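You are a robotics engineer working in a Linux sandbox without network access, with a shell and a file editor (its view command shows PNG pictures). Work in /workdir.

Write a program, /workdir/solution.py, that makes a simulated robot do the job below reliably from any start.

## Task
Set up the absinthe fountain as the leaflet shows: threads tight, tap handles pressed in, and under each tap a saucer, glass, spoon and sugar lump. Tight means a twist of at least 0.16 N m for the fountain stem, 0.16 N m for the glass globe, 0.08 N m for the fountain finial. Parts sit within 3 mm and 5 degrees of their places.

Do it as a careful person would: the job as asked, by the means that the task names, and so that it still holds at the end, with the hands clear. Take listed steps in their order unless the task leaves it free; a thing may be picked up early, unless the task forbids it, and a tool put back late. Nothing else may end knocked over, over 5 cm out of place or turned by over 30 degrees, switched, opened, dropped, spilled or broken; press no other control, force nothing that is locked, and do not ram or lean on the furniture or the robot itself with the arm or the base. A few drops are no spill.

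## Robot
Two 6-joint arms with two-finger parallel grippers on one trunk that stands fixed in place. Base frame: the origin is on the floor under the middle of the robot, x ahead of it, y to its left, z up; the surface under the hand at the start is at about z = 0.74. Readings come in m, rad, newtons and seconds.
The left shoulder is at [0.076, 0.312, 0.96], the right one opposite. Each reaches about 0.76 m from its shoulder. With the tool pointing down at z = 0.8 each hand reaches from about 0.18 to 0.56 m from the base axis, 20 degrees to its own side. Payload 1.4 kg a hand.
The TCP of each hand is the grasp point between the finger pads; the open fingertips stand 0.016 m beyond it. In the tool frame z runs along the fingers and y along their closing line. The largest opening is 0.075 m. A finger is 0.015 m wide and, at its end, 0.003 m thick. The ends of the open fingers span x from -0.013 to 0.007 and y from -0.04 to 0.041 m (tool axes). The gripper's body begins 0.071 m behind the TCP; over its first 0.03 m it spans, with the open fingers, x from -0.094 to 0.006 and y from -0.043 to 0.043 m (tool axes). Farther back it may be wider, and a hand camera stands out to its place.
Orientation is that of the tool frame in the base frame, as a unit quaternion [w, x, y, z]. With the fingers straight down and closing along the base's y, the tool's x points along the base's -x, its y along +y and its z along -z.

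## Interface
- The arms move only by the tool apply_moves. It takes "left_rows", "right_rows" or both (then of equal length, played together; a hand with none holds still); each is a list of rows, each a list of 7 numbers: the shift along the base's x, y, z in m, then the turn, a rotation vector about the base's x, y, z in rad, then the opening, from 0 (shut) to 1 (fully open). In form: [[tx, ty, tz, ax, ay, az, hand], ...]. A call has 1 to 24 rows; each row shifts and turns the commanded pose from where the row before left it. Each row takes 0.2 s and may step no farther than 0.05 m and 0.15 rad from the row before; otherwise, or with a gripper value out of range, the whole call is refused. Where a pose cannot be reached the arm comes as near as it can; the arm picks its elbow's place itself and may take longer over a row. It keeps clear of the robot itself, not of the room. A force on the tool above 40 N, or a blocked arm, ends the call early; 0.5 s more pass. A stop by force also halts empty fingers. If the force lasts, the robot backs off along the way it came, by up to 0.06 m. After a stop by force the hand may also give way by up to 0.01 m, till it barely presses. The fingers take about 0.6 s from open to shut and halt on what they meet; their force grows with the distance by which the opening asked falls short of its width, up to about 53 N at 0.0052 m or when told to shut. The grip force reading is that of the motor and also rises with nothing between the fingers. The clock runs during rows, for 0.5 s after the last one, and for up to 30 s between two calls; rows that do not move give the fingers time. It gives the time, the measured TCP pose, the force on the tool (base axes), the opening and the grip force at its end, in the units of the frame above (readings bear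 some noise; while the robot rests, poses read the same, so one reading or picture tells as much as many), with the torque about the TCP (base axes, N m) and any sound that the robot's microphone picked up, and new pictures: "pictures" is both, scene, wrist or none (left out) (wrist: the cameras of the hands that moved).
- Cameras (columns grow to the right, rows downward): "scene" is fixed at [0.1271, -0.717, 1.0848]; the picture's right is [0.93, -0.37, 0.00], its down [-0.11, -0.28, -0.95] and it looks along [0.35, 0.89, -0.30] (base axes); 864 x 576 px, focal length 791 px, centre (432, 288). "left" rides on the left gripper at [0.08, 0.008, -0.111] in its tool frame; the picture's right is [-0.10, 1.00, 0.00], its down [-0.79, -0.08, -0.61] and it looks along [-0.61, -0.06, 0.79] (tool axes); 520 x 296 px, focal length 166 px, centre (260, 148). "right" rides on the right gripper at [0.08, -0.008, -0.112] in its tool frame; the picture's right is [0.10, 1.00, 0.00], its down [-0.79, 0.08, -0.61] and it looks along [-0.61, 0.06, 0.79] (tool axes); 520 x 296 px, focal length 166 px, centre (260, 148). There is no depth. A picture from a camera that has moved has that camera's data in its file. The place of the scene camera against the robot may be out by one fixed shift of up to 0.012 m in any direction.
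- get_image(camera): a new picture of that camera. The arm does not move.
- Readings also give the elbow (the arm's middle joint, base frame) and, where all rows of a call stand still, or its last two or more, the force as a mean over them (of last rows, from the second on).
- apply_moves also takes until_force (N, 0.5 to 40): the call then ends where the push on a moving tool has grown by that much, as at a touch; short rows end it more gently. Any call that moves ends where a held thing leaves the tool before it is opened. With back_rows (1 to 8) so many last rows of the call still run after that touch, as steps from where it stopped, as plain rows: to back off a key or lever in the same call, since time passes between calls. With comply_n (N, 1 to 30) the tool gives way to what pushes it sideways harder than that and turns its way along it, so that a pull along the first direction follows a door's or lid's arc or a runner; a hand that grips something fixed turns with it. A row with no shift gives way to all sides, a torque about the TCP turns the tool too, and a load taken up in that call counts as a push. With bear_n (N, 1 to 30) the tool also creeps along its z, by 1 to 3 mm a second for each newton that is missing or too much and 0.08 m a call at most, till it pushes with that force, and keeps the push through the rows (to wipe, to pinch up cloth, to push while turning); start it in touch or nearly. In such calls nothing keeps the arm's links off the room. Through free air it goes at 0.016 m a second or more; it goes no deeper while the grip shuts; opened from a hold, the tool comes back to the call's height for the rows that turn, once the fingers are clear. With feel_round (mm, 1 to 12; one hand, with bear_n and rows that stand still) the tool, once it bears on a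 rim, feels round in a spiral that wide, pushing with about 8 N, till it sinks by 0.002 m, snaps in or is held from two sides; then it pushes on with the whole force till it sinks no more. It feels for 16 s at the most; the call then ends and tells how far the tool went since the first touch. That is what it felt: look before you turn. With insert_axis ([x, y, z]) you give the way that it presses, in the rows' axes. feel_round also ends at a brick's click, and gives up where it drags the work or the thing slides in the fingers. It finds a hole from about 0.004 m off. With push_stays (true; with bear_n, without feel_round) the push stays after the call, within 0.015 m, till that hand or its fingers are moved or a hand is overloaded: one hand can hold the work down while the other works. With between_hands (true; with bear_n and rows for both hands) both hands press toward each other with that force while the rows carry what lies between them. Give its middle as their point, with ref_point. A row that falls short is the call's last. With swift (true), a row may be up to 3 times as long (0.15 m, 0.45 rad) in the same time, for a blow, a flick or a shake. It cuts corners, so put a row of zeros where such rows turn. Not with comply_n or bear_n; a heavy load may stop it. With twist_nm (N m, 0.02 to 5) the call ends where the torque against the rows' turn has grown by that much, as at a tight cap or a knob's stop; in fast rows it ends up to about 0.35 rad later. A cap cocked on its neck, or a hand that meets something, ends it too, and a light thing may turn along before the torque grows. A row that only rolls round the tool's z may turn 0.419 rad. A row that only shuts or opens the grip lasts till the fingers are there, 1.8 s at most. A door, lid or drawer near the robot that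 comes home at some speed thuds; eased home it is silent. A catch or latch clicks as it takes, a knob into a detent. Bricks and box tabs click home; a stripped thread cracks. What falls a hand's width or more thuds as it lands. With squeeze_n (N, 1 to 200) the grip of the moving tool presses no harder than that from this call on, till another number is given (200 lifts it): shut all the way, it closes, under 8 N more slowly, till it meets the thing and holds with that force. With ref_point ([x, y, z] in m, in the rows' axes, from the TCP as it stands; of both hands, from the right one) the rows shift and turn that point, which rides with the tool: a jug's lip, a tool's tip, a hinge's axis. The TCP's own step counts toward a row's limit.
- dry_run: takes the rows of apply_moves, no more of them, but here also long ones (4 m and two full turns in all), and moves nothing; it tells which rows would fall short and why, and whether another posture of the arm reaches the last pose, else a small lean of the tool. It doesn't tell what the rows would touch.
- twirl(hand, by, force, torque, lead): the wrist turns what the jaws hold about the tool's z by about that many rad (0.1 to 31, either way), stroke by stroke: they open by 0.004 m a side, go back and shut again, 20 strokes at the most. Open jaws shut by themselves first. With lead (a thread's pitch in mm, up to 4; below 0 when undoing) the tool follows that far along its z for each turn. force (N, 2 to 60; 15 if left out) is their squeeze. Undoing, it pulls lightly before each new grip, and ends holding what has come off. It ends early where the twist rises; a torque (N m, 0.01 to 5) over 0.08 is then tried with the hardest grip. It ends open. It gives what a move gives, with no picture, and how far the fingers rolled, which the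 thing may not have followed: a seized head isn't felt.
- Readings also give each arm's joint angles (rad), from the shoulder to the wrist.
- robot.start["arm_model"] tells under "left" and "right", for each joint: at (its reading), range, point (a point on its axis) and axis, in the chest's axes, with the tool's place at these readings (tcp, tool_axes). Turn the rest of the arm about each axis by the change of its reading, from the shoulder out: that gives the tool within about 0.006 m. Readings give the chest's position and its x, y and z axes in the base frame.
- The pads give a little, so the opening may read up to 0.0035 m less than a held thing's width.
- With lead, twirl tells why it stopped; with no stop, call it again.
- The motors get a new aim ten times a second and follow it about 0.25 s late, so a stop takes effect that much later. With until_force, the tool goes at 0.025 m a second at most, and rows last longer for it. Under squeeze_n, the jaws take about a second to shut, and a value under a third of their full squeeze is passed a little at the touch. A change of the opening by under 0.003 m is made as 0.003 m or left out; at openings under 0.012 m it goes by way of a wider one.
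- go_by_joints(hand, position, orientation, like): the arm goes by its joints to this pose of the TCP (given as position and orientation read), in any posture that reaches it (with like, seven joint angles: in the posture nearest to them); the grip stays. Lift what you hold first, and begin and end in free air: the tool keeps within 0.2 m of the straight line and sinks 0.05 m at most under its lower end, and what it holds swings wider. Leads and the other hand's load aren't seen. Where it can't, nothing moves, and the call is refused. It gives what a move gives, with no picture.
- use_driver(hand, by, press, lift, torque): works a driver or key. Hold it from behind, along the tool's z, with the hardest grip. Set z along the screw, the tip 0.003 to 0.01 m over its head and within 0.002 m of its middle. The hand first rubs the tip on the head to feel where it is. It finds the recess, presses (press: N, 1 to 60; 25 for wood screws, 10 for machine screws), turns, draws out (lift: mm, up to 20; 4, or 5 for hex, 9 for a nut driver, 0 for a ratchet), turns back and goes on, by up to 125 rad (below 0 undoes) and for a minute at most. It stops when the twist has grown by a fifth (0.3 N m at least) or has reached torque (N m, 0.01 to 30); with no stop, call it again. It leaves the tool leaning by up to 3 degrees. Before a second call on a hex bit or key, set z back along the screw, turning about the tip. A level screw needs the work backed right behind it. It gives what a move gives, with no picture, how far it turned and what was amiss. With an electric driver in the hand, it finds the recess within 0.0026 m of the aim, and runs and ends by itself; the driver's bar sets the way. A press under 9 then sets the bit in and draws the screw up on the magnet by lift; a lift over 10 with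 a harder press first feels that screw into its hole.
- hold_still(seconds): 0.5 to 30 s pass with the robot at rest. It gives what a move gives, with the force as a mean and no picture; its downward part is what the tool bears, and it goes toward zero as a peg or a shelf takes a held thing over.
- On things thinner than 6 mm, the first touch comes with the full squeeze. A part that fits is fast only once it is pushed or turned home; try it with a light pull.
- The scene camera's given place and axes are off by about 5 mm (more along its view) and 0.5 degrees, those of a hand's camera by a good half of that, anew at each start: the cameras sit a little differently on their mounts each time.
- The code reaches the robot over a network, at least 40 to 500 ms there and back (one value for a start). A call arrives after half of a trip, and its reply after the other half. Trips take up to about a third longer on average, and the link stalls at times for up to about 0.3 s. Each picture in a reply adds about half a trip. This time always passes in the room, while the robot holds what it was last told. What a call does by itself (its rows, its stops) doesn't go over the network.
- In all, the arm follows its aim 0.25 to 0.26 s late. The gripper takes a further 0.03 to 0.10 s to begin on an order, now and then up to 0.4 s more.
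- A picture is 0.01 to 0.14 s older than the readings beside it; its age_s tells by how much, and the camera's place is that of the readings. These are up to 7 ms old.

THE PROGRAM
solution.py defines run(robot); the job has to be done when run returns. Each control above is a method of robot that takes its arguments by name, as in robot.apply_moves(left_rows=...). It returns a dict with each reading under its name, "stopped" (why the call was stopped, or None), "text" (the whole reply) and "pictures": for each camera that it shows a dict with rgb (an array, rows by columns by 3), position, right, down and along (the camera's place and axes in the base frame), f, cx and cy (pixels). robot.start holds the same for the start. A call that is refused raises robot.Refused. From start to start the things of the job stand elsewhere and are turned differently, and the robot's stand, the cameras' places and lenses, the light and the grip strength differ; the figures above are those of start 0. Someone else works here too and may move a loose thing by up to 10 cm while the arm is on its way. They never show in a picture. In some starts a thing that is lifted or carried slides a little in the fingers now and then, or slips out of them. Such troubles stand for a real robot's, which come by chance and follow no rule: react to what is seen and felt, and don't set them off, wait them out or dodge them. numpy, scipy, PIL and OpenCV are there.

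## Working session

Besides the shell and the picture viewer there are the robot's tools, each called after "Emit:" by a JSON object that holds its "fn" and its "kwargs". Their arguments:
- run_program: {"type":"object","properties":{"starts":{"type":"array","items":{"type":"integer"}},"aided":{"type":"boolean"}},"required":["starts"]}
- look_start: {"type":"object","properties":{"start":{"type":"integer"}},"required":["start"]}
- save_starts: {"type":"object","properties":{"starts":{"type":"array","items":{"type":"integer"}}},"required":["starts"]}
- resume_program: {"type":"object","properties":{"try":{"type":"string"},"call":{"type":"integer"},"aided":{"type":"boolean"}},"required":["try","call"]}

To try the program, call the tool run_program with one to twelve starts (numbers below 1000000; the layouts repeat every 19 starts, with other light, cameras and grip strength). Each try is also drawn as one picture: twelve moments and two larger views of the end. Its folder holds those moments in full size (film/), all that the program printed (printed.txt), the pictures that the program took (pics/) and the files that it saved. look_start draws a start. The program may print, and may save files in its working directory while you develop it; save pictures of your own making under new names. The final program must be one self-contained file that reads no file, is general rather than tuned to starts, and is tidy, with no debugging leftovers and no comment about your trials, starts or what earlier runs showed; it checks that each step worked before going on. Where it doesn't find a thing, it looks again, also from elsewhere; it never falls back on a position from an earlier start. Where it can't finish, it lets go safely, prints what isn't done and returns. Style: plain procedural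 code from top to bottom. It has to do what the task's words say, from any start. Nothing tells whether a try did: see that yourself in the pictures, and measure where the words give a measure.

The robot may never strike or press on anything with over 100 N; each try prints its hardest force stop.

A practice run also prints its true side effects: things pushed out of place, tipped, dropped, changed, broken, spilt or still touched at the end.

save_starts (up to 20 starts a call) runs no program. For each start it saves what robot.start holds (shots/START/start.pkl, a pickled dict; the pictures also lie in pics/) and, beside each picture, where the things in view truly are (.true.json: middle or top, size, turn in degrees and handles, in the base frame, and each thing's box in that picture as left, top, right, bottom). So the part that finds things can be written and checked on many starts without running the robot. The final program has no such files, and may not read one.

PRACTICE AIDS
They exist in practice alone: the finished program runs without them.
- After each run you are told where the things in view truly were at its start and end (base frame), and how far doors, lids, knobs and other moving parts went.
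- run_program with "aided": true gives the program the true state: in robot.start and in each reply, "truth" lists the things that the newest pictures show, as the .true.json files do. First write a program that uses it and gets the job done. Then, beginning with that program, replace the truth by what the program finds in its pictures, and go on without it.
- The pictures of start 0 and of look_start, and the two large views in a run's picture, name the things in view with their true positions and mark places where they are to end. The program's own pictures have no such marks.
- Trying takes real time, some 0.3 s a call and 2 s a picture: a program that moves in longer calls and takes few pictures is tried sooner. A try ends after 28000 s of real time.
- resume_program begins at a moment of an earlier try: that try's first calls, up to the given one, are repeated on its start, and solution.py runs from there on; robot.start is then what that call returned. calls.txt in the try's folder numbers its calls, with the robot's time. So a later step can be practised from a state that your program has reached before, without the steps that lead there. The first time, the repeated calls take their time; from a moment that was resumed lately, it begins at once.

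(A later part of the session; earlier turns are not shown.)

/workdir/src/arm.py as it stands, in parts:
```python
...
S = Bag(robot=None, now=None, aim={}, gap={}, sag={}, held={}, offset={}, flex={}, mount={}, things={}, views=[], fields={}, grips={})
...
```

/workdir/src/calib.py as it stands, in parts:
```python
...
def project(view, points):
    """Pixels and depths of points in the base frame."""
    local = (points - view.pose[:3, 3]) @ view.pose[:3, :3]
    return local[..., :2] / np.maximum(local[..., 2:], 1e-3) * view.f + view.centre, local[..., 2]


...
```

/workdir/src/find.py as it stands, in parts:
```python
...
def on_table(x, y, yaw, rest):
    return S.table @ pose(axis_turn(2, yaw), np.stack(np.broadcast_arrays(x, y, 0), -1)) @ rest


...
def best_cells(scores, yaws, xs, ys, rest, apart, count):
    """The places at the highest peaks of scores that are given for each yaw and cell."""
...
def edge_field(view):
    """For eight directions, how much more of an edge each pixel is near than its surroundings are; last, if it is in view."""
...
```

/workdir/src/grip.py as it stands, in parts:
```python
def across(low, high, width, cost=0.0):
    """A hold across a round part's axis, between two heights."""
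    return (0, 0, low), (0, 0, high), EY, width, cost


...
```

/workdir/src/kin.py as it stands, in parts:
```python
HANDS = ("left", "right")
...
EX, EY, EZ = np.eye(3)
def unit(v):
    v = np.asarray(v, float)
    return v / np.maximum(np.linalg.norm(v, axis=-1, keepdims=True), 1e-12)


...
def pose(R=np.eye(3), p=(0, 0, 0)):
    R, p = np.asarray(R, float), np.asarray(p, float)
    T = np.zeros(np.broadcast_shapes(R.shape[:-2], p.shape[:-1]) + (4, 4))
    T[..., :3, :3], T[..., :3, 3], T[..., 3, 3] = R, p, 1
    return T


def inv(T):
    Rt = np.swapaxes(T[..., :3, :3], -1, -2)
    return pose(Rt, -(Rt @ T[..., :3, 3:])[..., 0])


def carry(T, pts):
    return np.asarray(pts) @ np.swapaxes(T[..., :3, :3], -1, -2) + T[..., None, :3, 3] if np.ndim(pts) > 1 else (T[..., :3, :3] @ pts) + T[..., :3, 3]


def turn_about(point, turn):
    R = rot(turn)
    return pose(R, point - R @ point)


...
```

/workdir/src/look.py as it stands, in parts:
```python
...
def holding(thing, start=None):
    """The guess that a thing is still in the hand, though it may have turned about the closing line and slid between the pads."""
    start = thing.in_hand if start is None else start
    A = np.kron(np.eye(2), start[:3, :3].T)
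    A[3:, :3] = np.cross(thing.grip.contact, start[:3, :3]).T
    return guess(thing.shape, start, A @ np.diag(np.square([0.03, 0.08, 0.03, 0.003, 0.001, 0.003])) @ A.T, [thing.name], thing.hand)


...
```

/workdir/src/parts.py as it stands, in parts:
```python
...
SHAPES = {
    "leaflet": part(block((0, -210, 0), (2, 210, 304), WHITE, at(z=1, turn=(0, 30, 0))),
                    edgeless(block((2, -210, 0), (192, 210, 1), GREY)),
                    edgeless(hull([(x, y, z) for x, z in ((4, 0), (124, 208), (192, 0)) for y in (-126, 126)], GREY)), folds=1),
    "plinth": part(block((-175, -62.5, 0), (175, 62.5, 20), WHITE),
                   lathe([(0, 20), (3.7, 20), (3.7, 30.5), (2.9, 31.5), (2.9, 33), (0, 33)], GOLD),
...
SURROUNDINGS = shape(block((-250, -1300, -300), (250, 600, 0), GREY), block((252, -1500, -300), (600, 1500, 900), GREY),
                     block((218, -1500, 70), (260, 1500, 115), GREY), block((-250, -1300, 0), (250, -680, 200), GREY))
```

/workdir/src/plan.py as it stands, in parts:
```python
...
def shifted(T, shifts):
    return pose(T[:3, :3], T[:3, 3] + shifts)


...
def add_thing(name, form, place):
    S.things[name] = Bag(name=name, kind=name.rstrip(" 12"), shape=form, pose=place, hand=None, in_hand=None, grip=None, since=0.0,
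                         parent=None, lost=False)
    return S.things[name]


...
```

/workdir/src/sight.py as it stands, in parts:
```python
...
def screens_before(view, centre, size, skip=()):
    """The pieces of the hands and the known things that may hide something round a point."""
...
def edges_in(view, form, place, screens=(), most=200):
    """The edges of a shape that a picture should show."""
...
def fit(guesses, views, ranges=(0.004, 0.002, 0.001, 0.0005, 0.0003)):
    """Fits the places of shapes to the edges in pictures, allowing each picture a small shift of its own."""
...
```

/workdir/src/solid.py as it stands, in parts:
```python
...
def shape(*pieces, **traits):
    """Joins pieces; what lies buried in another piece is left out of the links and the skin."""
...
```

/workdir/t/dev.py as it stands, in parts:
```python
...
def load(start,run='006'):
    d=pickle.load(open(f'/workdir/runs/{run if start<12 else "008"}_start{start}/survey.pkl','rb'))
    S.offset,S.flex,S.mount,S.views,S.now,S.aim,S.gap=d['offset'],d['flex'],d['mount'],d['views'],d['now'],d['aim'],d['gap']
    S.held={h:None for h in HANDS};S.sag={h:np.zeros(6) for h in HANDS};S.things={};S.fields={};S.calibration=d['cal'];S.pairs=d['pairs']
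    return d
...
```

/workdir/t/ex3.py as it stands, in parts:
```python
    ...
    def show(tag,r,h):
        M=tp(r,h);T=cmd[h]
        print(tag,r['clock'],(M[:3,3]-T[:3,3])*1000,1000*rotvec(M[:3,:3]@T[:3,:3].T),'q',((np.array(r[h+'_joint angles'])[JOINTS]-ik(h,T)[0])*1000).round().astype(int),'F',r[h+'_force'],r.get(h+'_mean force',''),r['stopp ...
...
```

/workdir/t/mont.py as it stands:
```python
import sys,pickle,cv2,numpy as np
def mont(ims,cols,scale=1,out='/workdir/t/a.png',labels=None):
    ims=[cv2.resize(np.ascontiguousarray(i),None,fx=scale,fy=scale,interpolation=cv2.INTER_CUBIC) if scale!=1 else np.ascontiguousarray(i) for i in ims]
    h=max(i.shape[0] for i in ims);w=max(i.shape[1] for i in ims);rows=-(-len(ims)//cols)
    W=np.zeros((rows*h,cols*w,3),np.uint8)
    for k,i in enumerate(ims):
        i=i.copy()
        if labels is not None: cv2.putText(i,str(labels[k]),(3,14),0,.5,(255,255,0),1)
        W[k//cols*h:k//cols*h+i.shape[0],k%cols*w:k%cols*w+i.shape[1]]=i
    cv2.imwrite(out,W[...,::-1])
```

```bash
cd /workdir; cat src/find.py t/f2.py t/ov.py t/cl.py t/lg.sh; sed -n 1,40p t/dev.py
```

```text
PAINTED = {GOLD: GOLD, WOOD: WOOD, RED: RED, BLUE: BLUE, BLACK: BLACK, WHITE: WHITE, STEEL: WHITE}


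def on_table(x, y, yaw, rest):
    return S.table @ pose(axis_turn(2, yaw), np.stack(np.broadcast_arrays(x, y, 0), -1)) @ rest


def up():
    return S.table[:3, 2]


def middle(thing):
    return carry(world_pose(thing), thing.shape.centre)


def grid_over(low, high, step):
    return [np.arange(a, b + step / 2, step) for a, b in zip(low, high)]


def level_warp(view, image, xs, ys, height):
    """What a picture shows at the cells of a level grid over the table, and how far ahead these lie."""
    M = (inv(view.pose) @ S.table)[:3] @ np.array([[xs[1] - xs[0], 0, xs[0]], [0, ys[1] - ys[0], ys[0]], [0, 0, height], [0, 0, 1]])
    H = np.array([[view.f, 0, view.centre[0]], [0, view.f, view.centre[1]], [0, 0, 1]]) @ M
    depth = np.float32(M[2, 0] * np.arange(len(xs)) + M[2, 2]) + np.float32(M[2, 1] * np.arange(len(ys)))[:, None]
    return cv2.warpPerspective(image, H, (len(xs), len(ys)), flags=cv2.INTER_LINEAR | cv2.WARP_INVERSE_MAP), depth


def cover(mask, view, piece, place):
    pixels, depth = project(view, carry(place @ piece.place, piece.skin[::len(piece.skin) // 500 + 1, :3]))
    if (depth > 0.02).sum() > 3:
        outline = cv2.convexHull(np.int32(pixels[depth > 0.02].round()))
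        cv2.polylines(cv2.fillConvexPoly(mask, outline, 1), [outline], True, 1, 3)
    return mask


def open_view(view, paint=None, skip=()):
    """The pixels that show neither an arm nor a known thing of that paint."""
    mask = view.mask.copy()
    pixels, depth = project(view, view.arm[:, :3])
    for (u, v), d, r in zip(pixels[depth > 0.05], depth[depth > 0.05], view.arm[depth > 0.05, 3]):
        cv2.circle(mask, (int(u), int(v)), int(r / d * view.f), 1, -1)
    for thing in S.things.values():
        for piece in thing.shape.pieces:
            if thing.name not in skip and paint is not None and PAINTED.get(piece.material) == paint:
                cover(mask, view, piece, place_in(view, thing))
    return np.float32(mask == 0)


def paint_layers(views, paint, xs, ys, heights, skip):
    """For each height, how well the pictures agree that the cells of a grid have that paint."""
    sums = np.zeros((len(heights), len(ys), len(xs), 2), np.float32)
    leaflet = S.things.get("leaflet")
    board = inv(leaflet.pose @ leaflet.shape.pieces[0].place) @ S.table if leaflet else np.eye(4)
    behind = [board[0, 0] * xs + board[0, 1] * ys[:, None] + board[0, 2] * height + board[0, 3] > 0 for height in heights]
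    for view in views:
        free = open_view(view, paint, skip)
        screen = cover(np.zeros_like(free), view, leaflet.shape.pieces[0], leaflet.pose) if leaflet else 0 * free
        image = np.dstack([np.float32(likeness(view, np.float32(view.rgb), paint)) * free, free, screen])
        for total, height, far in zip(sums, heights, behind):
            seen, depth = level_warp(view, image, xs, ys, height)
            total += seen[..., :2] * ((depth > 0.04) * (1 - far * seen[..., 2]) / (depth * depth + 0.02))[..., None]
    return sums[..., 0] / (sums[..., 1] + 4)


def yaws_of(form, rest, step):
    upright = rest[2, 2] > 0.999
    if upright and form.folds == 0:
        return np.zeros(1)
    span = 2 * np.pi / (form.folds if upright else 1)
    return np.linspace(0, span, int(np.clip(span * form.size / step, 6, 72)), endpoint=False)


def best_cells(scores, yaws, xs, ys, rest, apart, count):
    """The places at the highest peaks of scores that are given for each yaw and cell."""
    top = scores.max(0)
    rows, columns = np.nonzero(top == ndimage.maximum_filter(top, 2 * int(apart / (xs[1] - xs[0])) + 1))
    found = []
    for k in np.argsort(-top[rows, columns])[:count]:
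        i, j = rows[k], columns[k]
        found.append((float(top[i, j]), on_table(xs[j], ys[i], yaws[scores[:, i, j].argmax()], rest)))
    return found


def paint_scan(form, rest, views, low, high, skip=()):
    """Likely places of a shape on the table, going by its colours."""
    cell = np.clip(form.size / 22, 0.003, 0.007)
    xs, ys = grid_over(low - form.size / 2, high + form.size / 2, cell)
    side = np.arange(-int(form.size / cell) - 4, int(form.size / cell) + 5) * cell
    flat = np.stack(np.meshgrid(side, side), -1).reshape(-1, 2)
    yaws = yaws_of(form, rest, 2.2 * cell)
    scores = np.zeros((len(yaws), len(ys), len(xs)), np.float32)
    heights = carry(rest, form.skin)[:, 2]
    shown = form.normals @ rest[2, :3] > -0.3
    paints = {PAINTED[m] for m in set(form.paints) if m in PAINTED and (form.paints == m).mean() > 0.03}
    for paint in paints:
        pieces = [p for p in form.pieces if PAINTED.get(p.material) == paint]
        own = shown & np.isin(form.paints, [p.material for p in pieces])
        levels = np.unique(np.round(np.percentile(heights[own], (15, 40, 65, 90)) / 0.003)) * 0.003
        away = np.array([pieces_distance(pieces, carry(inv(rest), np.c_[flat, np.full(len(flat), z)])) for z in levels])
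        inside, around = away < 0.53 * cell, (away > 1.3 * cell) & (away < 3.7 * cell)
        masks = np.float32(inside / inside.sum() - 0.8 * around / around.sum()).reshape(len(levels), len(side), -1)
        for layer, mask in zip(paint_layers(views, paint, xs, ys, levels, skip), masks):
            for score, yaw in zip(scores, yaws):
                turn = cv2.getRotationMatrix2D((len(side) // 2,) * 2, -np.degrees(yaw), 1)
                score += cv2.filter2D(layer, -1, cv2.warpAffine(mask, turn, mask.shape)) / len(paints)
    scores[:, :, (xs < low[0]) | (xs > high[0])] = -1
    scores[:, (ys < low[1]) | (ys > high[1])] = -1
    return best_cells(scores, yaws, xs, ys, rest, min(form.size / 2, 0.02), 5)


def edge_field(view):
    """For eight directions, how much more of an edge each pixel is near than its surroundings are; last, if it is in view."""
    if id(view) not in S.fields:
        image = cv2.GaussianBlur(np.float32(view.rgb), (0, 0), 0.6)
        gx, gy = cv2.Sobel(image, -1, 1, 0) / 8, cv2.Sobel(image, -1, 0, 1) / 8
        xx, yy, xy, light = (cv2.transform(x, THIRDS[None]) for x in (gx * gx, gy * gy, gx * gy, image))
        free, fields = open_view(view), []
        strength = free * (xx + yy) / (xx + yy + (0.5 * view.grain + 0.03 * (light + 20)) ** 2)
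        for angle in np.float32(np.arange(8) * np.pi / 4):
            along = np.square(np.square(0.5 + ((xx - yy) * np.cos(angle) + 2 * xy * np.sin(angle)) / (2 * (xx + yy) + 1e-6)))
            near = cv2.GaussianBlur(cv2.dilate(strength * along, np.ones((3, 3))), (0, 0), 1.05)
            fields.append(near - 0.8 * cv2.blur(near, (19, 19)))
        S.fields[id(view)] = view, np.int8(100 * free * np.array(fields + [free]))
    return S.fields[id(view)][1]


def edge_scan(form, rest, views, low, high, skip=()):
    """Likely places of a shape on the table, going by its edges."""
    step = np.clip(form.size / 10, 0.002, 0.004)
    xs, ys = grid_over(low, high, step)
    yaws = yaws_of(form, rest, 2.5 * step)
    scores, weights = np.zeros((2, len(yaws), len(ys), len(xs)), np.float32)
    tiles = [(rows, columns) for rows in np.array_split(np.arange(len(ys)), int(np.ptp(ys) / 0.075) + 1)
             for columns in np.array_split(np.arange(len(xs)), int(np.ptp(xs) / 0.075) + 1)]
    centres = [carry(on_table(xs[c].mean(), ys[r].mean(), 0, rest), form.centre) for r, c in tiles]
    chosen = [best_views(views, centre, 7) for centre in centres]
    for view in views:
        own = [tile for tile, some in zip(tiles, chosen) if any(v is view for v in some)]
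        for (rows, columns), k in product(own, range(len(yaws))):
            x, y = xs[columns], ys[rows]
            edges = edges_in(view, form, on_table(x.mean(), y.mean(), yaws[k], rest), most=40)
            if len(edges.points) > 8:
                shifts = np.stack(np.meshgrid(x - x.mean(), y - y.mean()), -1) @ S.table[:3, :2].T
                pixels = project(view, edges.points + shifts[:, :, None])[0]
                u, v = np.moveaxis(np.clip(np.rint(pixels), 0, 2 * view.centre).astype(int), -1, 0)
                turn = np.rint(np.arctan2(edges.across[:, 1], edges.across[:, 0]) * 8 / np.pi).astype(int) % 8
                scores[k][np.ix_(rows, columns)] += edge_field(view)[turn, v, u].sum(-1)
                weights[k][np.ix_(rows, columns)] += edge_field(view)[8, v, u].sum(-1)
    return best_cells(scores / (weights + 4000), yaws, xs, ys, rest, min(form.size / 2, 0.02), 5)


def best_views(views, point, count):
    """Near pictures that show a point from different sides."""
    shown = [v for v in views if in_picture(v, *project(v, point), 12) and not behind_hand(v, point)[0]]
    ways = np.array([v.pose[:3, 3] - point for v in shown]).reshape(-1, 3)
    cost, chosen = np.log(norm(ways, axis=1)), []
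    if "leaflet" in S.things and shown:
        cost += 2 * blocked(opaque(SHAPES["leaflet"], S.things["leaflet"].pose, -0.005), point + ways, point)
    for _ in range(min(count, len(shown))):
        k = cost.argmin()
        chosen.append(shown[k])
        cost += 0.4 * np.exp((unit(ways) @ unit(ways[k]) - 1) / 0.05)
        cost[k] = np.inf
    return chosen


def paint_agreement(form, place, views, skip=(), hand=None):
    """The share of a shape's visible skin that has the right colour in the pictures."""
    shares, weights = [0.5], [1e-3]
    for view in views:
        seen = place if hand is None else view.tools[hand] @ place
        points, eye = carry(seen, form.skin), view.pose[:3, 3]
        facing = (unit(eye - points) * (form.normals @ seen[:3, :3].T)).sum(1)
        kept = np.nonzero((facing > 0.4) & in_picture(view, *project(view, points)) & np.isin(form.paints, (GOLD, WOOD, RED, WHITE)))[0]
        kept = kept[::len(kept) // 120 + 1]
        screens = opaque(form, seen) + screens_before(view, carry(seen, form.centre), form.size, skip)
        kept = kept[~blocked(screens, points[kept], eye) & ~behind_arm(view, points[kept])]
        for material in set(form.paints[kept]):
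            own = kept[form.paints[kept] == material]
            shares.append(likeness(view, lookup(view.rgb, project(view, points[own])[0][None])[0].astype(np.float32), material).mean())
            weights.append(len(own))
    return np.average(shares, weights=weights)


def intrusion(form, place, skip):
    """How deep a shape at a place would lie in the known things."""
    points = carry(place, form.skin[::3])
    if any(t.shape is form and t.name not in skip and norm(middle(t) - carry(place, form.centre)) < 0.7 * form.size for t in S.things.values()):
        return form.size
    return max(-room_for(points, 0.0, skip), 0)


def confirm(form, start, views, skip=(), shift=0.008):
    """Fits a shape that rests on the table to the pictures, and scores how well it explains them."""
    views = best_views(views, carry(start, form.centre), 8)
    ranges = [r for r in (0.008, 0.006, 0.004, 0.003, 0.002) if r <= shift] + [0.001, 0.0005]
    result = fit([guess(form, start, doubt(start, shift, 0.0015, 0.01 if start[:3, 2] @ up() > 0.99 else 0.03, 0.3, up()), skip)], views, ranges)
    result.paint = paint_agreement(form, result.place, views, skip)
    result.score = result.support * (1 if GLASS in form.paints else 0.5 + result.paint) * ramp(intrusion(form, result.place, skip), 0.012, 0.005)
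    return result


def find_table(views):
    """Finds the table's outline in a picture from above that is put together from the views."""
    xs, ys = grid_over((0.05, -0.7), (0.98, 1.15), 0.004)
    layers = []
    for view in views:
        seen, depth = level_warp(view, np.dstack([np.log(view.rgb * view.balance + 10), open_view(view)]), xs, ys, 0)
        layers.append(np.where((seen[..., 3:] > 0.99) & (np.abs(depth[..., None] - 0.3) < 0.25), seen[..., :3], 9).astype(np.float16))
    layers = np.sort(layers, 0)
    top = np.float32(np.take_along_axis(layers, (layers < 9).sum(0, keepdims=True) // 2, 0)[0])
    change = top - np.median(top[(np.abs(ys + 0.1) < 0.2)][:, np.abs(xs - 0.5) < 0.2], (0, 1))
    like = np.float32(np.exp(-change.var(2) / 0.04 ** 2 - change.mean(2) ** 2 / 0.5 ** 2))
    beyond = (np.abs(np.stack(np.meshgrid(*grid_over(-TABLE_HALF - 0.12, TABLE_HALF + 0.12, 0.004)), -1)) - TABLE_HALF).max(-1)
    mask = np.float32(-np.sign(beyond) * (np.abs(beyond) < 0.018))
    yaws = rad(np.arange(-10, 10.1, 0.5))
    turns = [cv2.getRotationMatrix2D((mask.shape[1] / 2, mask.shape[0] / 2), -np.degrees(yaw), 1) for yaw in yaws]
    scores = np.array([cv2.filter2D(like, -1, cv2.warpAffine(mask, turn, mask.shape[::-1]), borderType=cv2.BORDER_CONSTANT) for turn in turns])
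    start = best_cells(scores, yaws, xs, ys, np.eye(4), 0.05, 1)[0][1]
    S.table = fit([guess(TABLE, start, doubt(start, 0.01, 0.01, 0.02, 0.02))], views, (0.01, 0.008, 0.006, 0.004, 0.003, 0.002, 0.001, 0.001)).place


def search(kind, views, low, high, skip=(), thorough=False):
    """The best fit of a kind of thing within a part of the table, or None."""
    form = SHAPES[kind]
    scan = edge_scan if thorough or kind in ("glass", "guard", "sugar", "globe") else paint_scan
    sought = BALL if kind == "globe" else form
    proposals = sorted((p for rest in sought.rests for p in scan(sought, rest, views, low, high, skip)), key=lambda p: -p[0])
    starts = [start for value, start in proposals if value > 0.5 * proposals[0][0] and intrusion(sought, start, skip) < 0.02][:4]
    results = sorted((confirm(sought, start, views, skip) for start in starts), key=lambda r: -r.score)
    if results and any(rest[2, 2] < 0.9 for rest in form.rests):
        spots = [carry(inv(S.table) @ r.place, sought.centre)[:2] for r in results[:1 + (sought is BALL)]]
        results = [] if sought is BALL else results
        for spot, rest in product(spots, form.rests):
            near = edge_scan(form, rest, views, spot - form.size / 4, spot + form.size / 4, skip)
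            results += [confirm(form, start, views, skip, 0.004) for value, start in near[:2] if value > 0.7 * near[0][0]]
    return max(results, key=lambda r: r.score, default=None)


def level_table(views):
    """Sets the table's plane by the heights at which the things on it are seen."""
    rows = []
    for thing in [t for t in S.things.values() if t.kind in ("plinth", "saucer", "lid", "dish", "holder", "rack", "washer stand", "bar stand", "guard")]:
        result = fit([guess(thing.shape, thing.pose, doubt(thing.pose, 0.004, 0.005, 0.01, 0.03, up()), [thing.name])],
                     best_views(views, middle(thing), 12), (0.003, 0.002, 0.001, 0.0005))
        thing.pose = result.place
        x, y, z = carry(inv(S.table), result.place[:3, 3])
        rows.append(np.array([1, x, y, z]) / np.sqrt(result.spread[5, 5] + 0.0005 ** 2))
    rows = np.r_[rows, np.diag([100, 200, 200, 0])]
    lift, along_x, along_y = np.linalg.lstsq(rows[:, :3], rows[:, 3])[0]
    S.table = S.table @ pose(rot([along_y, -along_x, 0]), (0, 0, lift))
exec(open('/workdir/t/dev.py').read())
DEBUG=len(sys.argv)>2
NAMES={'marble plinth':'plinth','tap bar':'bar','rubber washer':'washer','ice guard':'guard','fountain lid':'lid','bistro saucer':'saucer','absinthe glass':'glass','absinthe spoon':'spoon','sugar lump':'sugar','fountain stem':'stem','glass globe':'globe','fountain finial':'finial'}
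ORD=['plinth','leaflet','saucer 1','saucer 2','holder','bar','bar stand','rack','washer','washer stand','lid','stem','dish','finial','handle 1','handle 2','spoon 1','spoon 2','globe','glass 1','glass 2','guard','sugar 1','sugar 2']
for s in eval(sys.argv[1]):
    load(s);V=upgrade(S.views);S.table=pose(rot([0.0,0.015,0]),(0,0,0.743));find_table(V);out=[];t0=time.time()
    for n in ORD:
        k=n.rstrip(' 12');t=time.time();low,high=-TABLE_HALF-.02,TABLE_HALF+.02
        if k=='sugar': c=carry(inv(S.table),S.things['dish'].pose[:3,3])[:2];low,high=c-.03,c+.03
        r=search(k,V,low,high)
        if not r or r.score<.15: out.append((n,None));continue
        th=add_thing(n,SHAPES[k],r.place)
        out.append((n,r,time.time()-t))
        if k in('plinth','dish'): level_table(V)
    tr=[(NAMES[t['name']],np.array(t['centre'])) for t in truth(s) if t['name'] in NAMES]
    P=[];Q=[]
    for n,t in S.things.items():
        c=[p for k,p in tr if k==t.kind]
        if c:
            p=min(c,key=lambda p:norm(p-middle(t)));t.true=p
            if norm(p-middle(t))<.04: P.append(middle(t));Q.append(p)
    P,Q=np.array(P),np.array(Q);Rr=Rotation.align_vectors(Q-Q.mean(0),P-P.mean(0))[0]
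    print('start',s,'%.0fs'%(time.time()-t0),' '.join('%2d'%(o[1].score*100) if o[1] else '--' for o in out))
    print('   heights',[(n[:3],round(1000*carry(inv(S.table),t.pose[:3,3])[2],1)) for n,t in S.things.items() if t.kind in ('plinth','saucer','lid','dish','holder','rack','guard','glass','leaflet')].__repr__().replace('np.float64','').replace("'",'').replace('(','').replace(')','').replace(',',''),'plinth tilt',np.degrees((inv(S.table)@S.things['plinth'].pose)[:2,2]).round(2))
    for o in out:
        if o[1] is None: continue
        n,r,dt=o;t=S.things[n];e=norm((Rr.apply(middle(t)-P.mean(0))+Q.mean(0)-t.true)[:2])*1000 if hasattr(t,'true') else -1
        if DEBUG or e>4: print('   %-12s sup%.2f p%.2f sc%.2f err %.0f  %.1fs'%(n,r.support,r.paint,r.score,e,dt),(carry(inv(S.table),middle(t))*1000).round())
    sys.stdout.flush()
    pickle.dump((S.table,{n:t.pose for n,t in S.things.items()}),open(f'/workdir/t/found{s}.pkl','wb'))
import sys,glob,cv2
sys.path.insert(0,'/workdir/t');from mont import mont
fs=sorted(glob.glob('/workdir/runs/%s/ov/*.jpg'%sys.argv[1]))
if len(sys.argv)>2: fs=[fs[i] for i in eval(sys.argv[2]) if i<len(fs)]
mont([cv2.imread(f)[...,::-1] for f in fs],int(sys.argv[3]) if len(sys.argv)>3 else 4)
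import pickle,sys,glob,numpy as np
np.set_printoptions(precision=1,suppress=True,linewidth=200)
C=pickle.load(open(glob.glob('/workdir/runs/%s*/calls.pkl'%sys.argv[1])[0],'rb'));a,b=int(sys.argv[2]),int(sys.argv[3])
for n,name,k,o,aim in C:
    if a<=n<=b and name!='get_image':
        h='left' if 'left_rows' in k else 'right'
        print(n,'%.0f'%o['clock'],h[0],len(k.get(h+'_rows',[])),np.array(o[h+'_position'])*1000,'gap %.1f grip %.0f'%(o[h+'_finger_gap']*1000,o[h+'_grip_force']),np.array(o[h+'_force']),o[h+'_moment'],o['stopped'] or '')
#!/bin/bash
# usage: lg.sh run [tail lines]
d=$(ls -d /workdir/runs/$1* | tail -1); tail -n ${2:-200} $d/log.txt | cut -c1-${3:-200}
import os
os.environ['OPENBLAS_NUM_THREADS']='1'
import sys,pickle,time,glob,json
sys.path.insert(0,'/workdir/t')
for _m in open('/workdir/src/ORDER').read().split():
    exec(compile(open(f'/workdir/src/{_m}.py').read(),f'/workdir/src/{_m}.py','exec'))
from mont import mont
np.set_printoptions(precision=3,suppress=True,linewidth=200)
def reset():
    for h in HANDS: S.offset[h]=np.zeros(6);S.flex[h]=USUAL_FLEX.copy();S.mount[h]=nominal_mount(h);S.held[h]=None
def truth(start):
    out={}
    for c in ['scene','left','right']:
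        for t in json.load(open(f'/workdir/shots/{start%19}/pics/000_{c}.true.json'))['things']:
            out[(t['name'],tuple(t['centre']))]=t
    return list(out.values())
def load(start,run='006'):
    d=pickle.load(open(f'/workdir/runs/{run if start<12 else "008"}_start{start}/survey.pkl','rb'))
    S.offset,S.flex,S.mount,S.views,S.now,S.aim,S.gap=d['offset'],d['flex'],d['mount'],d['views'],d['now'],d['aim'],d['gap']
    S.held={h:None for h in HANDS};S.sag={h:np.zeros(6) for h in HANDS};S.things={};S.fields={};S.calibration=d['cal'];S.pairs=d['pairs']
    return d
def cloud():
    P=S.pairs;V=S.views
    first=np.cumsum([0]+[len(v.spots) for v in V[:30]]);spots=np.concatenate([v.spots for v in V[:30]]);T=np.array([v.pose for v in V])
    a=np.einsum('nij,nj->ni',T[P[:,0],:3,:3],spots[first[P[:,0]]+P[:,1]]);b=np.einsum('nij,nj->ni',T[P[:,2],:3,:3],spots[first[P[:,2]]+P[:,3]])
    ca,cb=T[P[:,0],:3,3],T[P[:,2],:3,3];n=np.cross(a,b);nn=(n*n).sum(1)
    ta=(np.cross(cb-ca,b)*n).sum(1)/nn;tb=(np.cross(cb-ca,a)*n).sum(1)/nn
    ok=(nn>0.3**2)&(ta>0.05)&(tb>0.05)&(ta<.6)&(tb<.6)
    return ((ca+a*ta[:,None]+cb+b*tb[:,None])/2)[ok]
def rectify(v,T,xs,ys):
    G=np.stack([*np.meshgrid(xs,ys),np.zeros((len(ys),len(xs)))],-1)
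    u,d=project(v,G@T[:3,:3].T+T[:3,3]);u=np.float32(u);u[d<.02]=-99
    return cv2.remap(v.rgb,u[...,0],u[...,1],cv2.INTER_CUBIC),cv2.remap(1-hand_mask(v),u[...,0],u[...,1],cv2.INTER_NEAREST)>0,d
def ortho(views,T,xs,ys):
    A=[]
    for v in views:
        im,ok,d=rectify(v,T,xs,ys);A.append(np.where((ok&(d<.5))[...,None],np.float32(im),np.nan))
    import warnings;warnings.simplefilter('ignore')
    return np.uint8(np.nan_to_num(np.nanmedian(A,0)))
def grid(im,xs,ys,step,every=1):
```

```bash
cd /workdir; cut -c1-200 runs/024_start3/log.txt | head -70; ls runs/024_start3
```

```text
    4 ===== saucer 1 left c3.0 at [ 0.  47.8 15.8] w5/13 p34/35 to [434.  158.4 757.3] final
    9   [0] place saucer 1 d[-0.3 -1.1 0.1] r[0.1 0.1 0.1] sup [38] [148]
   13   [1] place saucer 1 d[0.8 0.2 -0. ] r[-0.1 -0. -0. ] sup [38 38] [133 124]
   19   [2] place saucer 1 d[-0.4 0.2 -0.1] r[-0.1 -0. -0. ] sup [36 38 39] [138 119 130]
   24   shut, expected 4.6 F[1.  0.1 0.3] M[-0.05, -0.02, -0.02] gap 2.4 grip 26
   27   [3] hold saucer 1 d[-0.9 0.9 0.1] r[-1.5 -0.9 0.1] sup [41] [138]
   45   [4] align saucer 1 d[-0.2 0.1 0.7] r[-0.6 0.3 0.4] sup [35 38] [140 203]
   45   [6] align plinth d[0.5 0.2 -0.2] r[-0.  0.1 0.1] sup [32 32] [115 138]
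   52   [8] align saucer 1 d[-0.2 0.3 0.4] r[-0.6 -0.3 0. ] sup [30 36] [138 202]
   52   [10] align plinth d[0.2 -0.5 -0. ] r[-0.  0.1 -0.2] sup [30 37] [ 99 174]
   70   [12] inspect saucer 1 d[-1.4 0.4 -3.4] r[0.5 -0.4 0. ] sup [29 40] [117 175]
   70   [14] inspect plinth d[-0.5 0.3 0.2] r[-0.  0.  0.1] sup [29 40] [ 96 178]
   70   off d[-1.2 0. -1.7] r[-0.8  0.6 -165.1] 2.1 mm 0.7 deg
   70 checkpoint saucer1 call 47 cpu 4
   70 ===== glass 1 left c1.9 at [ 0.   0.  84.4] w61/75 p29/29 to [433.1 158.4 758.1] final
   85   [16] place glass 1 d[-0.4 -0.1 0.2] r[-0.1 -0.2 -0. ] sup [26] [176]
   88   [17] place glass 1 d[1.3 -0.2 -0.1] r[-0. -0. -0.] sup [24 20] [171 298]
   93   [18] place glass 1 d[-0.7 0. -0.1] r[0.2 -0.2 0.4] sup [25 20 17] [172 299 292]
  103   shut, expected 61.2 F[ 0.1 -0.1  0.1] M[0.01, -0.01, 0.04] gap 64.8 grip 17
  106   [19] hold glass 1 d[-0.3 0.9 -3.4] r[-0.1 -0.3 0.2] sup [23] [279]
  121   [20] align glass 1 d[1.4 0.8 -1.4] r[-0.3 1.  0.5] sup [13 19] [282 178]
  121   [22] align saucer 1 d[-2. -0. -1.] r[-0.1 0.1 -0. ] sup [43 33] [130 119]
  131    #83 apply_moves stopped in row 2 (left hand): the arm was blocked; the commanded pose is now the measured one
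  135   [24] align glass 1 d[1.6 0.3 -2.3] r[-0.1 1.8 0.2] sup [14 18] [287 176]
  135   [26] align saucer 1 d[0.4 1.2 -1. ] r[-0.1 0.1 -0. ] sup [43 32] [86 93]
  143    #94 apply_moves stopped in row 2 (left hand): the held thing left the tool; the commanded pose is now the measured one
  165   [28] inspect glass 1 d[-0.7 0.7 0.5] r[-1.3 -0.4 0. ] sup [12  9] [198 160]
  165   [30] inspect saucer 1 d[0.5 -0.2 0.6] r[0.  0.1 -0. ] sup [31 28] [102  93]
  165 TROUBLE the glass 1 is not on its seat
  165 Traceback (most recent call last):
  File "solution.py", line 2036, in run
    try: main(robot)
         ~~~~^^^^^^^
  File "solution.py", line 2046, in main
    g=install(T['glass %d'%k],s,at(z=4.3))
  File "solution.py", line 1956, in install
    raise RuntimeError("lost")
RuntimeError: lost

  165 end cpu 6
calls.pkl
calls.txt
cp_saucer1.pkl
film
film.png
fits
log.txt
ov
pics
printed.txt
solution.py
```

View /workdir/start0/pics/000_scene.png

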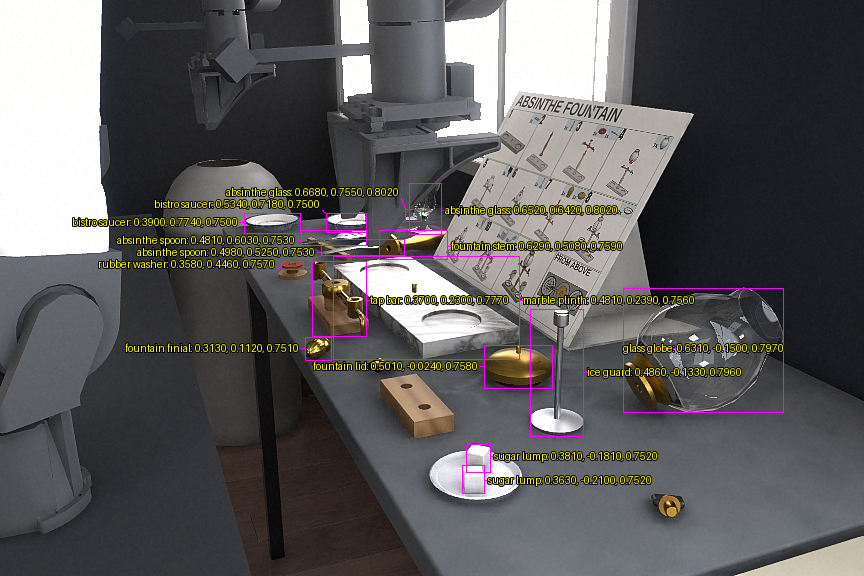

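```bash
cd /workdir; cat >> t/dev.py <<'EOF'
def fitload(run,k):
    d=glob.glob(f'/workdir/runs/{run}*')[0];f=pickle.load(open(f'{d}/fits/f{k:03d}.pkl','rb'));S.table=f['table'];S.things={};S.fields={}
    for n,t in f['things'].items(): add_thing(n,SURROUNDINGS if n=='room' else SHAPES[t['kind']],t['pose']).__dict__.update(t)
    for t in S.things.values(): t.parent=S.things.get(t.parent)
    S.held={h:next((t for t in S.things.values() if t.hand==h),None) for h in HANDS}
    V=[Bag(**{a:(cv2.imdecode(b,-1) if a in('rgb','mask') else b) for a,b in pickle.load(open(f'{d}/fits/v{i:03d}.pkl','rb')).items()}) for i in f['views']]
    return Bag(**f),S.things[f['name']],V
def crop(v,items,X,r,skip=(),n=400):
    z=unit(X-v.pose[:3,3]);x=unit(np.cross(z,EZ));T=pose(np.stack([x,np.cross(z,x),z],1),X);xs=np.linspace(-r,r,n);eye=v.pose[:3,3]
    u=np.float32(project(v,carry(T,np.stack([*np.meshgrid(xs,xs),np.zeros((n,n))],-1)))[0]);im=cv2.remap(v.rgb,u[...,0],u[...,1],cv2.INTER_CUBIC)
    for form,place in items:
        e=edges_in(v,form,place,screens_before(v,carry(place,form.centre),form.size,skip),most=150);d=e.points-eye;L=carry(inv(T),eye+d*(((X-eye)@z)/(d@z))[:,None])
        for a,b,_ in L: cv2.circle(im,(int((a-xs[0])/(xs[1]-xs[0])*16),int((b-xs[0])/(xs[1]-xs[0])*16)),12,(0,255,0),-1,cv2.LINE_AA,4)
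    return im
def note(*a): pass
def log(*a): print(*a)
EOF
cat > t/s1.py <<'EOF'
exec(open('/workdir/t/dev.py').read())
ims=[]
for k in (18,19,20):
    f,t,V=fitload('024',k)
    for v in V[-2 if k==20 else -1:]:
        P=f.place if f.hand is None else v.tools[f.hand]@f.place
        ims.append(crop(v,[],carry(P,t.shape.centre),.095,[t.name]))
mont(ims,4)
EOF
python3 t/s1.py; python3 t/cl.py 024 58 95
```

```text
58 93 l 2 [603.6 681.7 828.8] gap 74.9 grip 0 [0.9 0.9 0.1] [0.01, 0.03, 0.02] 
60 95 l 2 [599.9 678.6 822.1] gap 74.9 grip 0 [-1.1 -0.1  0.8] [0.02, -0.02, -0.03] 
61 96 l 2 [601.8 680.4 827.4] gap 74.9 grip 0 [ 1.5  0.8 -0.9] [-0.03, 0.02, 0.02] 
62 97 l 2 [601.6 680.9 828.7] gap 74.9 grip 0 [-0.2  0.3 -0.8] [0.01, -0.04, 0.0] 
63 98 l 2 [602.2 680.6 831.3] gap 74.9 grip 0 [-1.6 -0.1  0.5] [0.04, -0.02, 0.0] 
64 100 l 2 [602.1 680.3 831.7] gap 74.9 grip 0 [ 1.3  1.2 -0.3] [0.04, 0.01, 0.0] 
65 101 l 2 [601.2 680.6 830.2] gap 74.9 grip 0 [ 1.   0.8 -0.6] [-0.02, -0.04, 0.01] 
66 103 l 3 [601.4 680.5 830.1] gap 64.8 grip 17 [-0.2 -0.6  0. ] [0.01, -0.01, 0.04] 
67 105 l 8 [602.1 681.6 863.6] gap 64.8 grip 17 [ 2.5  2.3 -3.1] [-0.01, 0.01, -0.01] 
68 106 l 1 [601.9 681.1 863.1] gap 64.8 grip 17 [ 0.8  0.  -2.4] [-0.01, 0.01, -0.02] 
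70 111 l 16 [ 523.   456.5 1004.5] gap 67.0 grip 20 [-0.2 -0.3 -3. ] [0.01, -0.03, -0.02] 
71 115 l 16 [438.9 155.8 882.5] gap 66.7 grip 20 [ 1.3 -0.4 -1.1] [-0.04, -0.01, 0.03] 
72 120 r 21 [435.6  22.7 866.6] gap 74.9 grip 0 [-1.1 -0.6 -0.3] [0.02, 0.0, -0.04] 
73 121 r 1 [435.7  22.6 866.7] gap 74.9 grip 0 [-0.3 -0.6  1.5] [-0.03, 0.03, -0.01] 
76 123 l 2 [436.1 155.4 883.1] gap 66.7 grip 20 [ 1.3 -0.2 -2. ] [0.0, -0.04, 0.03] 
77 124 l 2 [433.6 156.1 883.4] gap 66.7 grip 20 [ 0.7 -0.7 -0.6] [-0.02, -0.07, 0.0] 
78 126 l 5 [442.9 152.  881.3] gap 66.7 grip 19 [-0.4  0.6  3.2] [0.03, 0.03, 0.03] 
79 127 l 2 [442.  152.8 880.6] gap 66.7 grip 19 [-0.6  0.1  5.5] [0.0, -0.02, -0.01] 
80 128 l 2 [442.2 153.5 879.9] gap 66.7 grip 19 [-0.3 -1.4  6.4] [0.0, -0.05, -0.01] 
81 130 l 2 [442.6 152.5 879.3] gap 66.7 grip 19 [-0.7 -0.1  7.5] [-0.03, -0.13, -0.01] 
82 131 l 2 [441.9 153.4 878. ] gap 66.7 grip 18 [-0.2  0.5  8.7] [-0.08, -0.18, 0.01] 
83 132 l 2 [442.9 152.8 881.8] gap 66.5 grip 18 [0.8 0.4 3.4] [0.05, 0.02, -0.01] stopped in row 2 (left hand): the arm was blocked; the commanded pose is now the measured one
84 134 l 2 [443.3 152.4 880.9] gap 66.5 grip 19 [-0.9  0.7  3.1] [-0.03, -0.04, -0.01] 
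85 135 l 2 [445.  152.9 880.2] gap 66.5 grip 18 [-0.8 -0.2  4.4] [-0.05, -0.01, -0.01] 
88 137 l 2 [438.7 155.8 880.6] gap 66.5 grip 18 [ 0.9 -0.9  3.2] [-0.06, -0.08, -0.01] 
89 138 l 2 [432.7 158.2 880.4] gap 66.5 grip 18 [0.3 0.1 3.3] [-0.04, -0.13, -0.02] 
90 139 l 2 [433.1 158.7 880.7] gap 66.5 grip 18 [-0.1 -0.4  1.1] [-0.06, -0.12, -0.03] 
91 141 l 6 [443.  155.8 878.8] gap 66.2 grip 17 [-0.4 -0.5  7.1] [-0.02, -0.08, 0.0] 
92 142 l 2 [445.9 155.2 876.9] gap 66.2 grip 17 [-0.7  0.   8.8] [-0.09, -0.06, -0.03] 
93 143 l 2 [444.5 155.5 875.4] gap 66.2 grip 16 [-0.5  0.9 10. ] [-0.11, -0.14, -0.02] 
94 145 l 2 [383.6 182.8 797.7] gap 49.0 grip 0 [-0.1 -0.8  1.5] [0.02, 0.04, 0.0] stopped in row 2 (left hand): the held thing left the tool; the commanded pose is now the measured one
95 146 l 2 [396.3 173.6 816.8] gap 21.1 grip 0 [-0.6  1.3  1.4] [0.04, 0.04, -0.05] 
```

View /workdir/t/a.png

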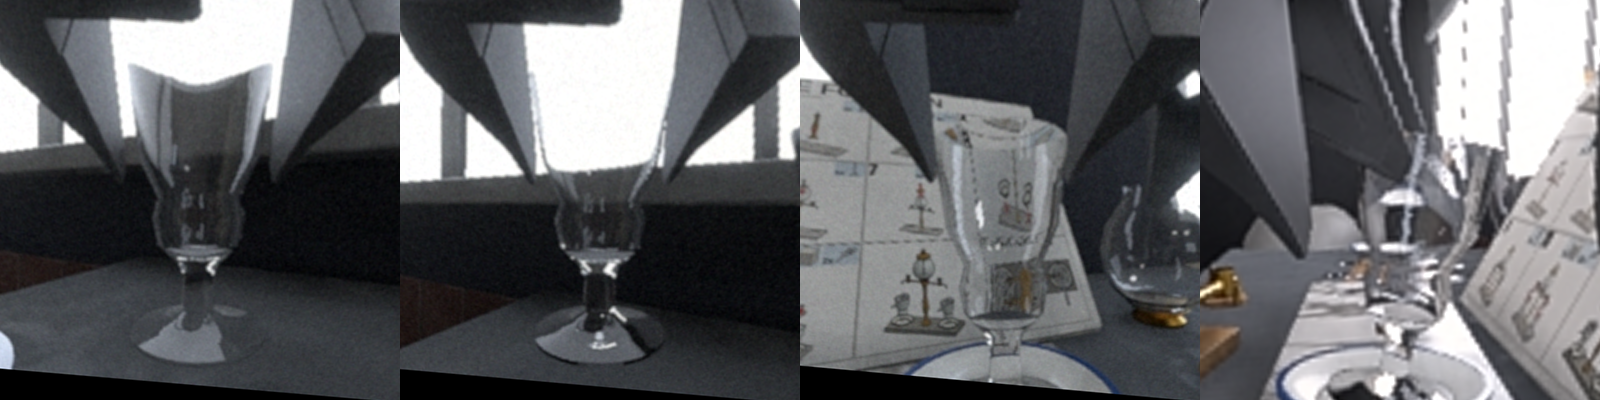

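```bash
cd /workdir; python3 - <<'EOF'
import re
p='src/find.py';s=open(p).read()
old=s[s.index("        for (rows, columns), k in product(own, range(len(yaws))):"):s.index("    return best_cells(scores / (weights + 4000)")]
new='''        for (rows, columns), k in product(own, range(len(yaws))):
            x, y = xs[columns], ys[rows]
            shifts = np.stack(np.meshgrid(x - x.mean(), y - y.mean()), -1) @ S.table[:3, :2].T
            score, weight = edge_scores(view, form, on_table(x.mean(), y.mean(), yaws[k], rest), shifts)
            scores[k][np.ix_(rows, columns)] += score
            weights[k][np.ix_(rows, columns)] += weight
'''
s=s.replace(old,new)
s=s.replace('''def edge_scan(form''','''def edge_scores(view, form, place, shifts, most=40):
    """How well a picture shows a shape's edges when it is shifted from a place, and how much of them it could show."""
    edges = edges_in(view, form, place, most=most)
    if len(edges.points) <= 8:
        return np.zeros((2,) + shifts.shape[:-1])
    pixels = project(view, edges.points + shifts[..., None, :])[0]
    u, v = np.moveaxis(np.clip(np.rint(pixels), 0, 2 * view.centre).astype(int), -1, 0)
    turn = np.rint(np.arctan2(edges.across[:, 1], edges.across[:, 0]) * 8 / np.pi).astype(int) % 8
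    return np.array([edge_field(view)[turn, v, u].sum(-1), edge_field(view)[8, v, u].sum(-1)])


def edge_scan(form''')
open(p,'w').write(s)
EOF
cat > t/s2.py <<'EOF'
exec(open('/workdir/t/dev.py').read())
def scan(thing,views):
    contact=carry(thing.in_hand,thing.grip.contact);reach=min(.036,thing.shape.size)
    turns=np.arange(-1.2,1.21,min(.003/thing.shape.size,.1));side=np.arange(-reach,reach,.002)
    slides=np.stack(np.meshgrid(side,[0],side,indexing='ij'),-1)[:,0]
    starts=[turn_about(contact,t*EY)@thing.in_hand for t in turns]
    A=np.array([sum(edge_scores(v,thing.shape,v.tools[thing.hand]@st,slides@v.tools[thing.hand][:3,:3].T,70) for v in views) for st in starts])
    sc=A[:,0]/(A[:,1]+3000)
    pk=np.argwhere(sc==ndimage.maximum_filter(sc,5));pk=pk[np.argsort(-sc[tuple(pk.T)])[:6]]
    return [(sc[k,i,j],turns[k],slides[i,j],shifted(starts[k],slides[i,j])) for k,i,j in pk]
ims=[]
for k,vs in ((19,[0]),(20,[0,1]),(20,[0]),(24,[0,1]),(3,[0]),(4,[0,1])):
    f,t,V=fitload('024',k);V=[V[i] for i in vs];t.in_hand=f.start;t0=time.time()
    R=scan(t,V);print(k,vs,'%.2fs'%(time.time()-t0),'stay',fit([holding(t)],V).each)
    out=[]
    for sc,tu,sl,P in R:
        r=fit([holding(t,P)],V,(.002,.001,.0005,.0003));out.append(r);print('   %.3f %.2f'%(sc,tu),sl*1000,r.each,r.counts)
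    r=max(out,key=lambda r:r.support)
    if k==20: ims+=[crop(v,[(t.shape,v.tools[t.hand]@r.place)],carry(v.tools[t.hand]@r.place,t.shape.centre),.095,[t.name]) for v in V]
mont(ims,4)
EOF
python3 t/s2.py
```

```text
19 [0] 0.93s stay [0.233]
   0.227 0.02 [-2.  0. -4.] [0.217] [271.]
   0.209 0.17 [-2.  0. -2.] [0.175] [279.]
   0.205 0.14 [-2.  0. 12.] [0.177] [268.]
   0.205 0.21 [-2.  0. 18.] [0.167] [279.]
   0.177 -0.89 [-12.   0.  -2.] [0.167] [268.]
   0.177 0.75 [-2.  0. 26.] [0.168] [296.]
20 [0, 1] 1.34s stay [0.135 0.191]
   0.176 0.14 [26.  0. 22.] [0.224 0.296] [187. 185.]
   0.175 0.25 [24.  0. 26.] [0.203 0.313] [179. 180.]
   0.167 -0.78 [-10.   0. -36.] [0.141 0.198] [192. 108.]
   0.159 0.14 [ 12.   0. -16.] [0.247 0.229] [253. 164.]
   0.155 0.36 [-14.   0.  32.] [0.16  0.221] [292. 221.]
   0.151 -0.89 [ 28.   0. -28.] [0.143 0.225] [235. 123.]
20 [0] 1.15s stay [0.146]
   0.164 -0.32 [ 6.  0. 16.] [0.174] [285.]
   0.163 -0.59 [ 2.  0. 30.] [0.171] [284.]
   0.160 0.17 [ 12.   0. -16.] [0.249] [254.]
   0.158 0.21 [ 6.  0. 32.] [0.185] [299.]
   0.153 0.36 [ -4.   0. -16.] [0.225] [266.]
   0.151 -0.32 [ 4.  0. 32.] [0.164] [293.]
24 [0, 1] 1.61s stay [0.145 0.18 ]
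   0.159 0.40 [24.  0. 18.] [0.249 0.306] [156. 203.]
   0.156 0.25 [26.  0. 16.] [0.295 0.289] [154. 182.]
   0.155 -0.78 [14.  0. 26.] [0.207 0.156] [287. 198.]
   0.152 -0.78 [-16.   0. -36.] [0.137 0.216] [191. 102.]
   0.149 -0.06 [28.  0. 10.] [0.207 0.187] [198. 172.]
   0.145 -0.59 [18.  0. 18.] [0.196 0.131] [239. 193.]
3 [0] 0.31s stay [0.407]
   0.206 -0.03 [ 0.  0. -2.] [0.417] [146.]
   0.194 0.13 [-8.  0. -4.] [0.251] [131.]
   0.138 -0.19 [12.  0. -4.] [0.202] [140.]
   0.136 -0.23 [ 10.   0. -26.] [0.244] [141.]
   0.133 -0.23 [-20.   0.  34.] [0.116] [105.]
   0.127 0.93 [-14.   0.  30.] [0.136] [124.]
4 [0, 1] 0.79s stay [0.345 0.421]
   0.244 0.01 [0. 0. 0.] [0.341 0.416] [133. 197.]
   0.180 -0.48 [32.  0.  6.] [0.148 0.244] [155. 140.]
   0.180 -0.48 [26.  0.  4.] [0.146 0.207] [145. 140.]
   0.172 -0.27 [28.  0. -8.] [0.146 0.344] [153.  93.]
   0.167 -0.31 [ 4.  0. -8.] [0.182 0.213] [113. 104.]
   0.165 -0.68 [ 4.  0. 14.] [0.131 0.231] [108. 166.]
```

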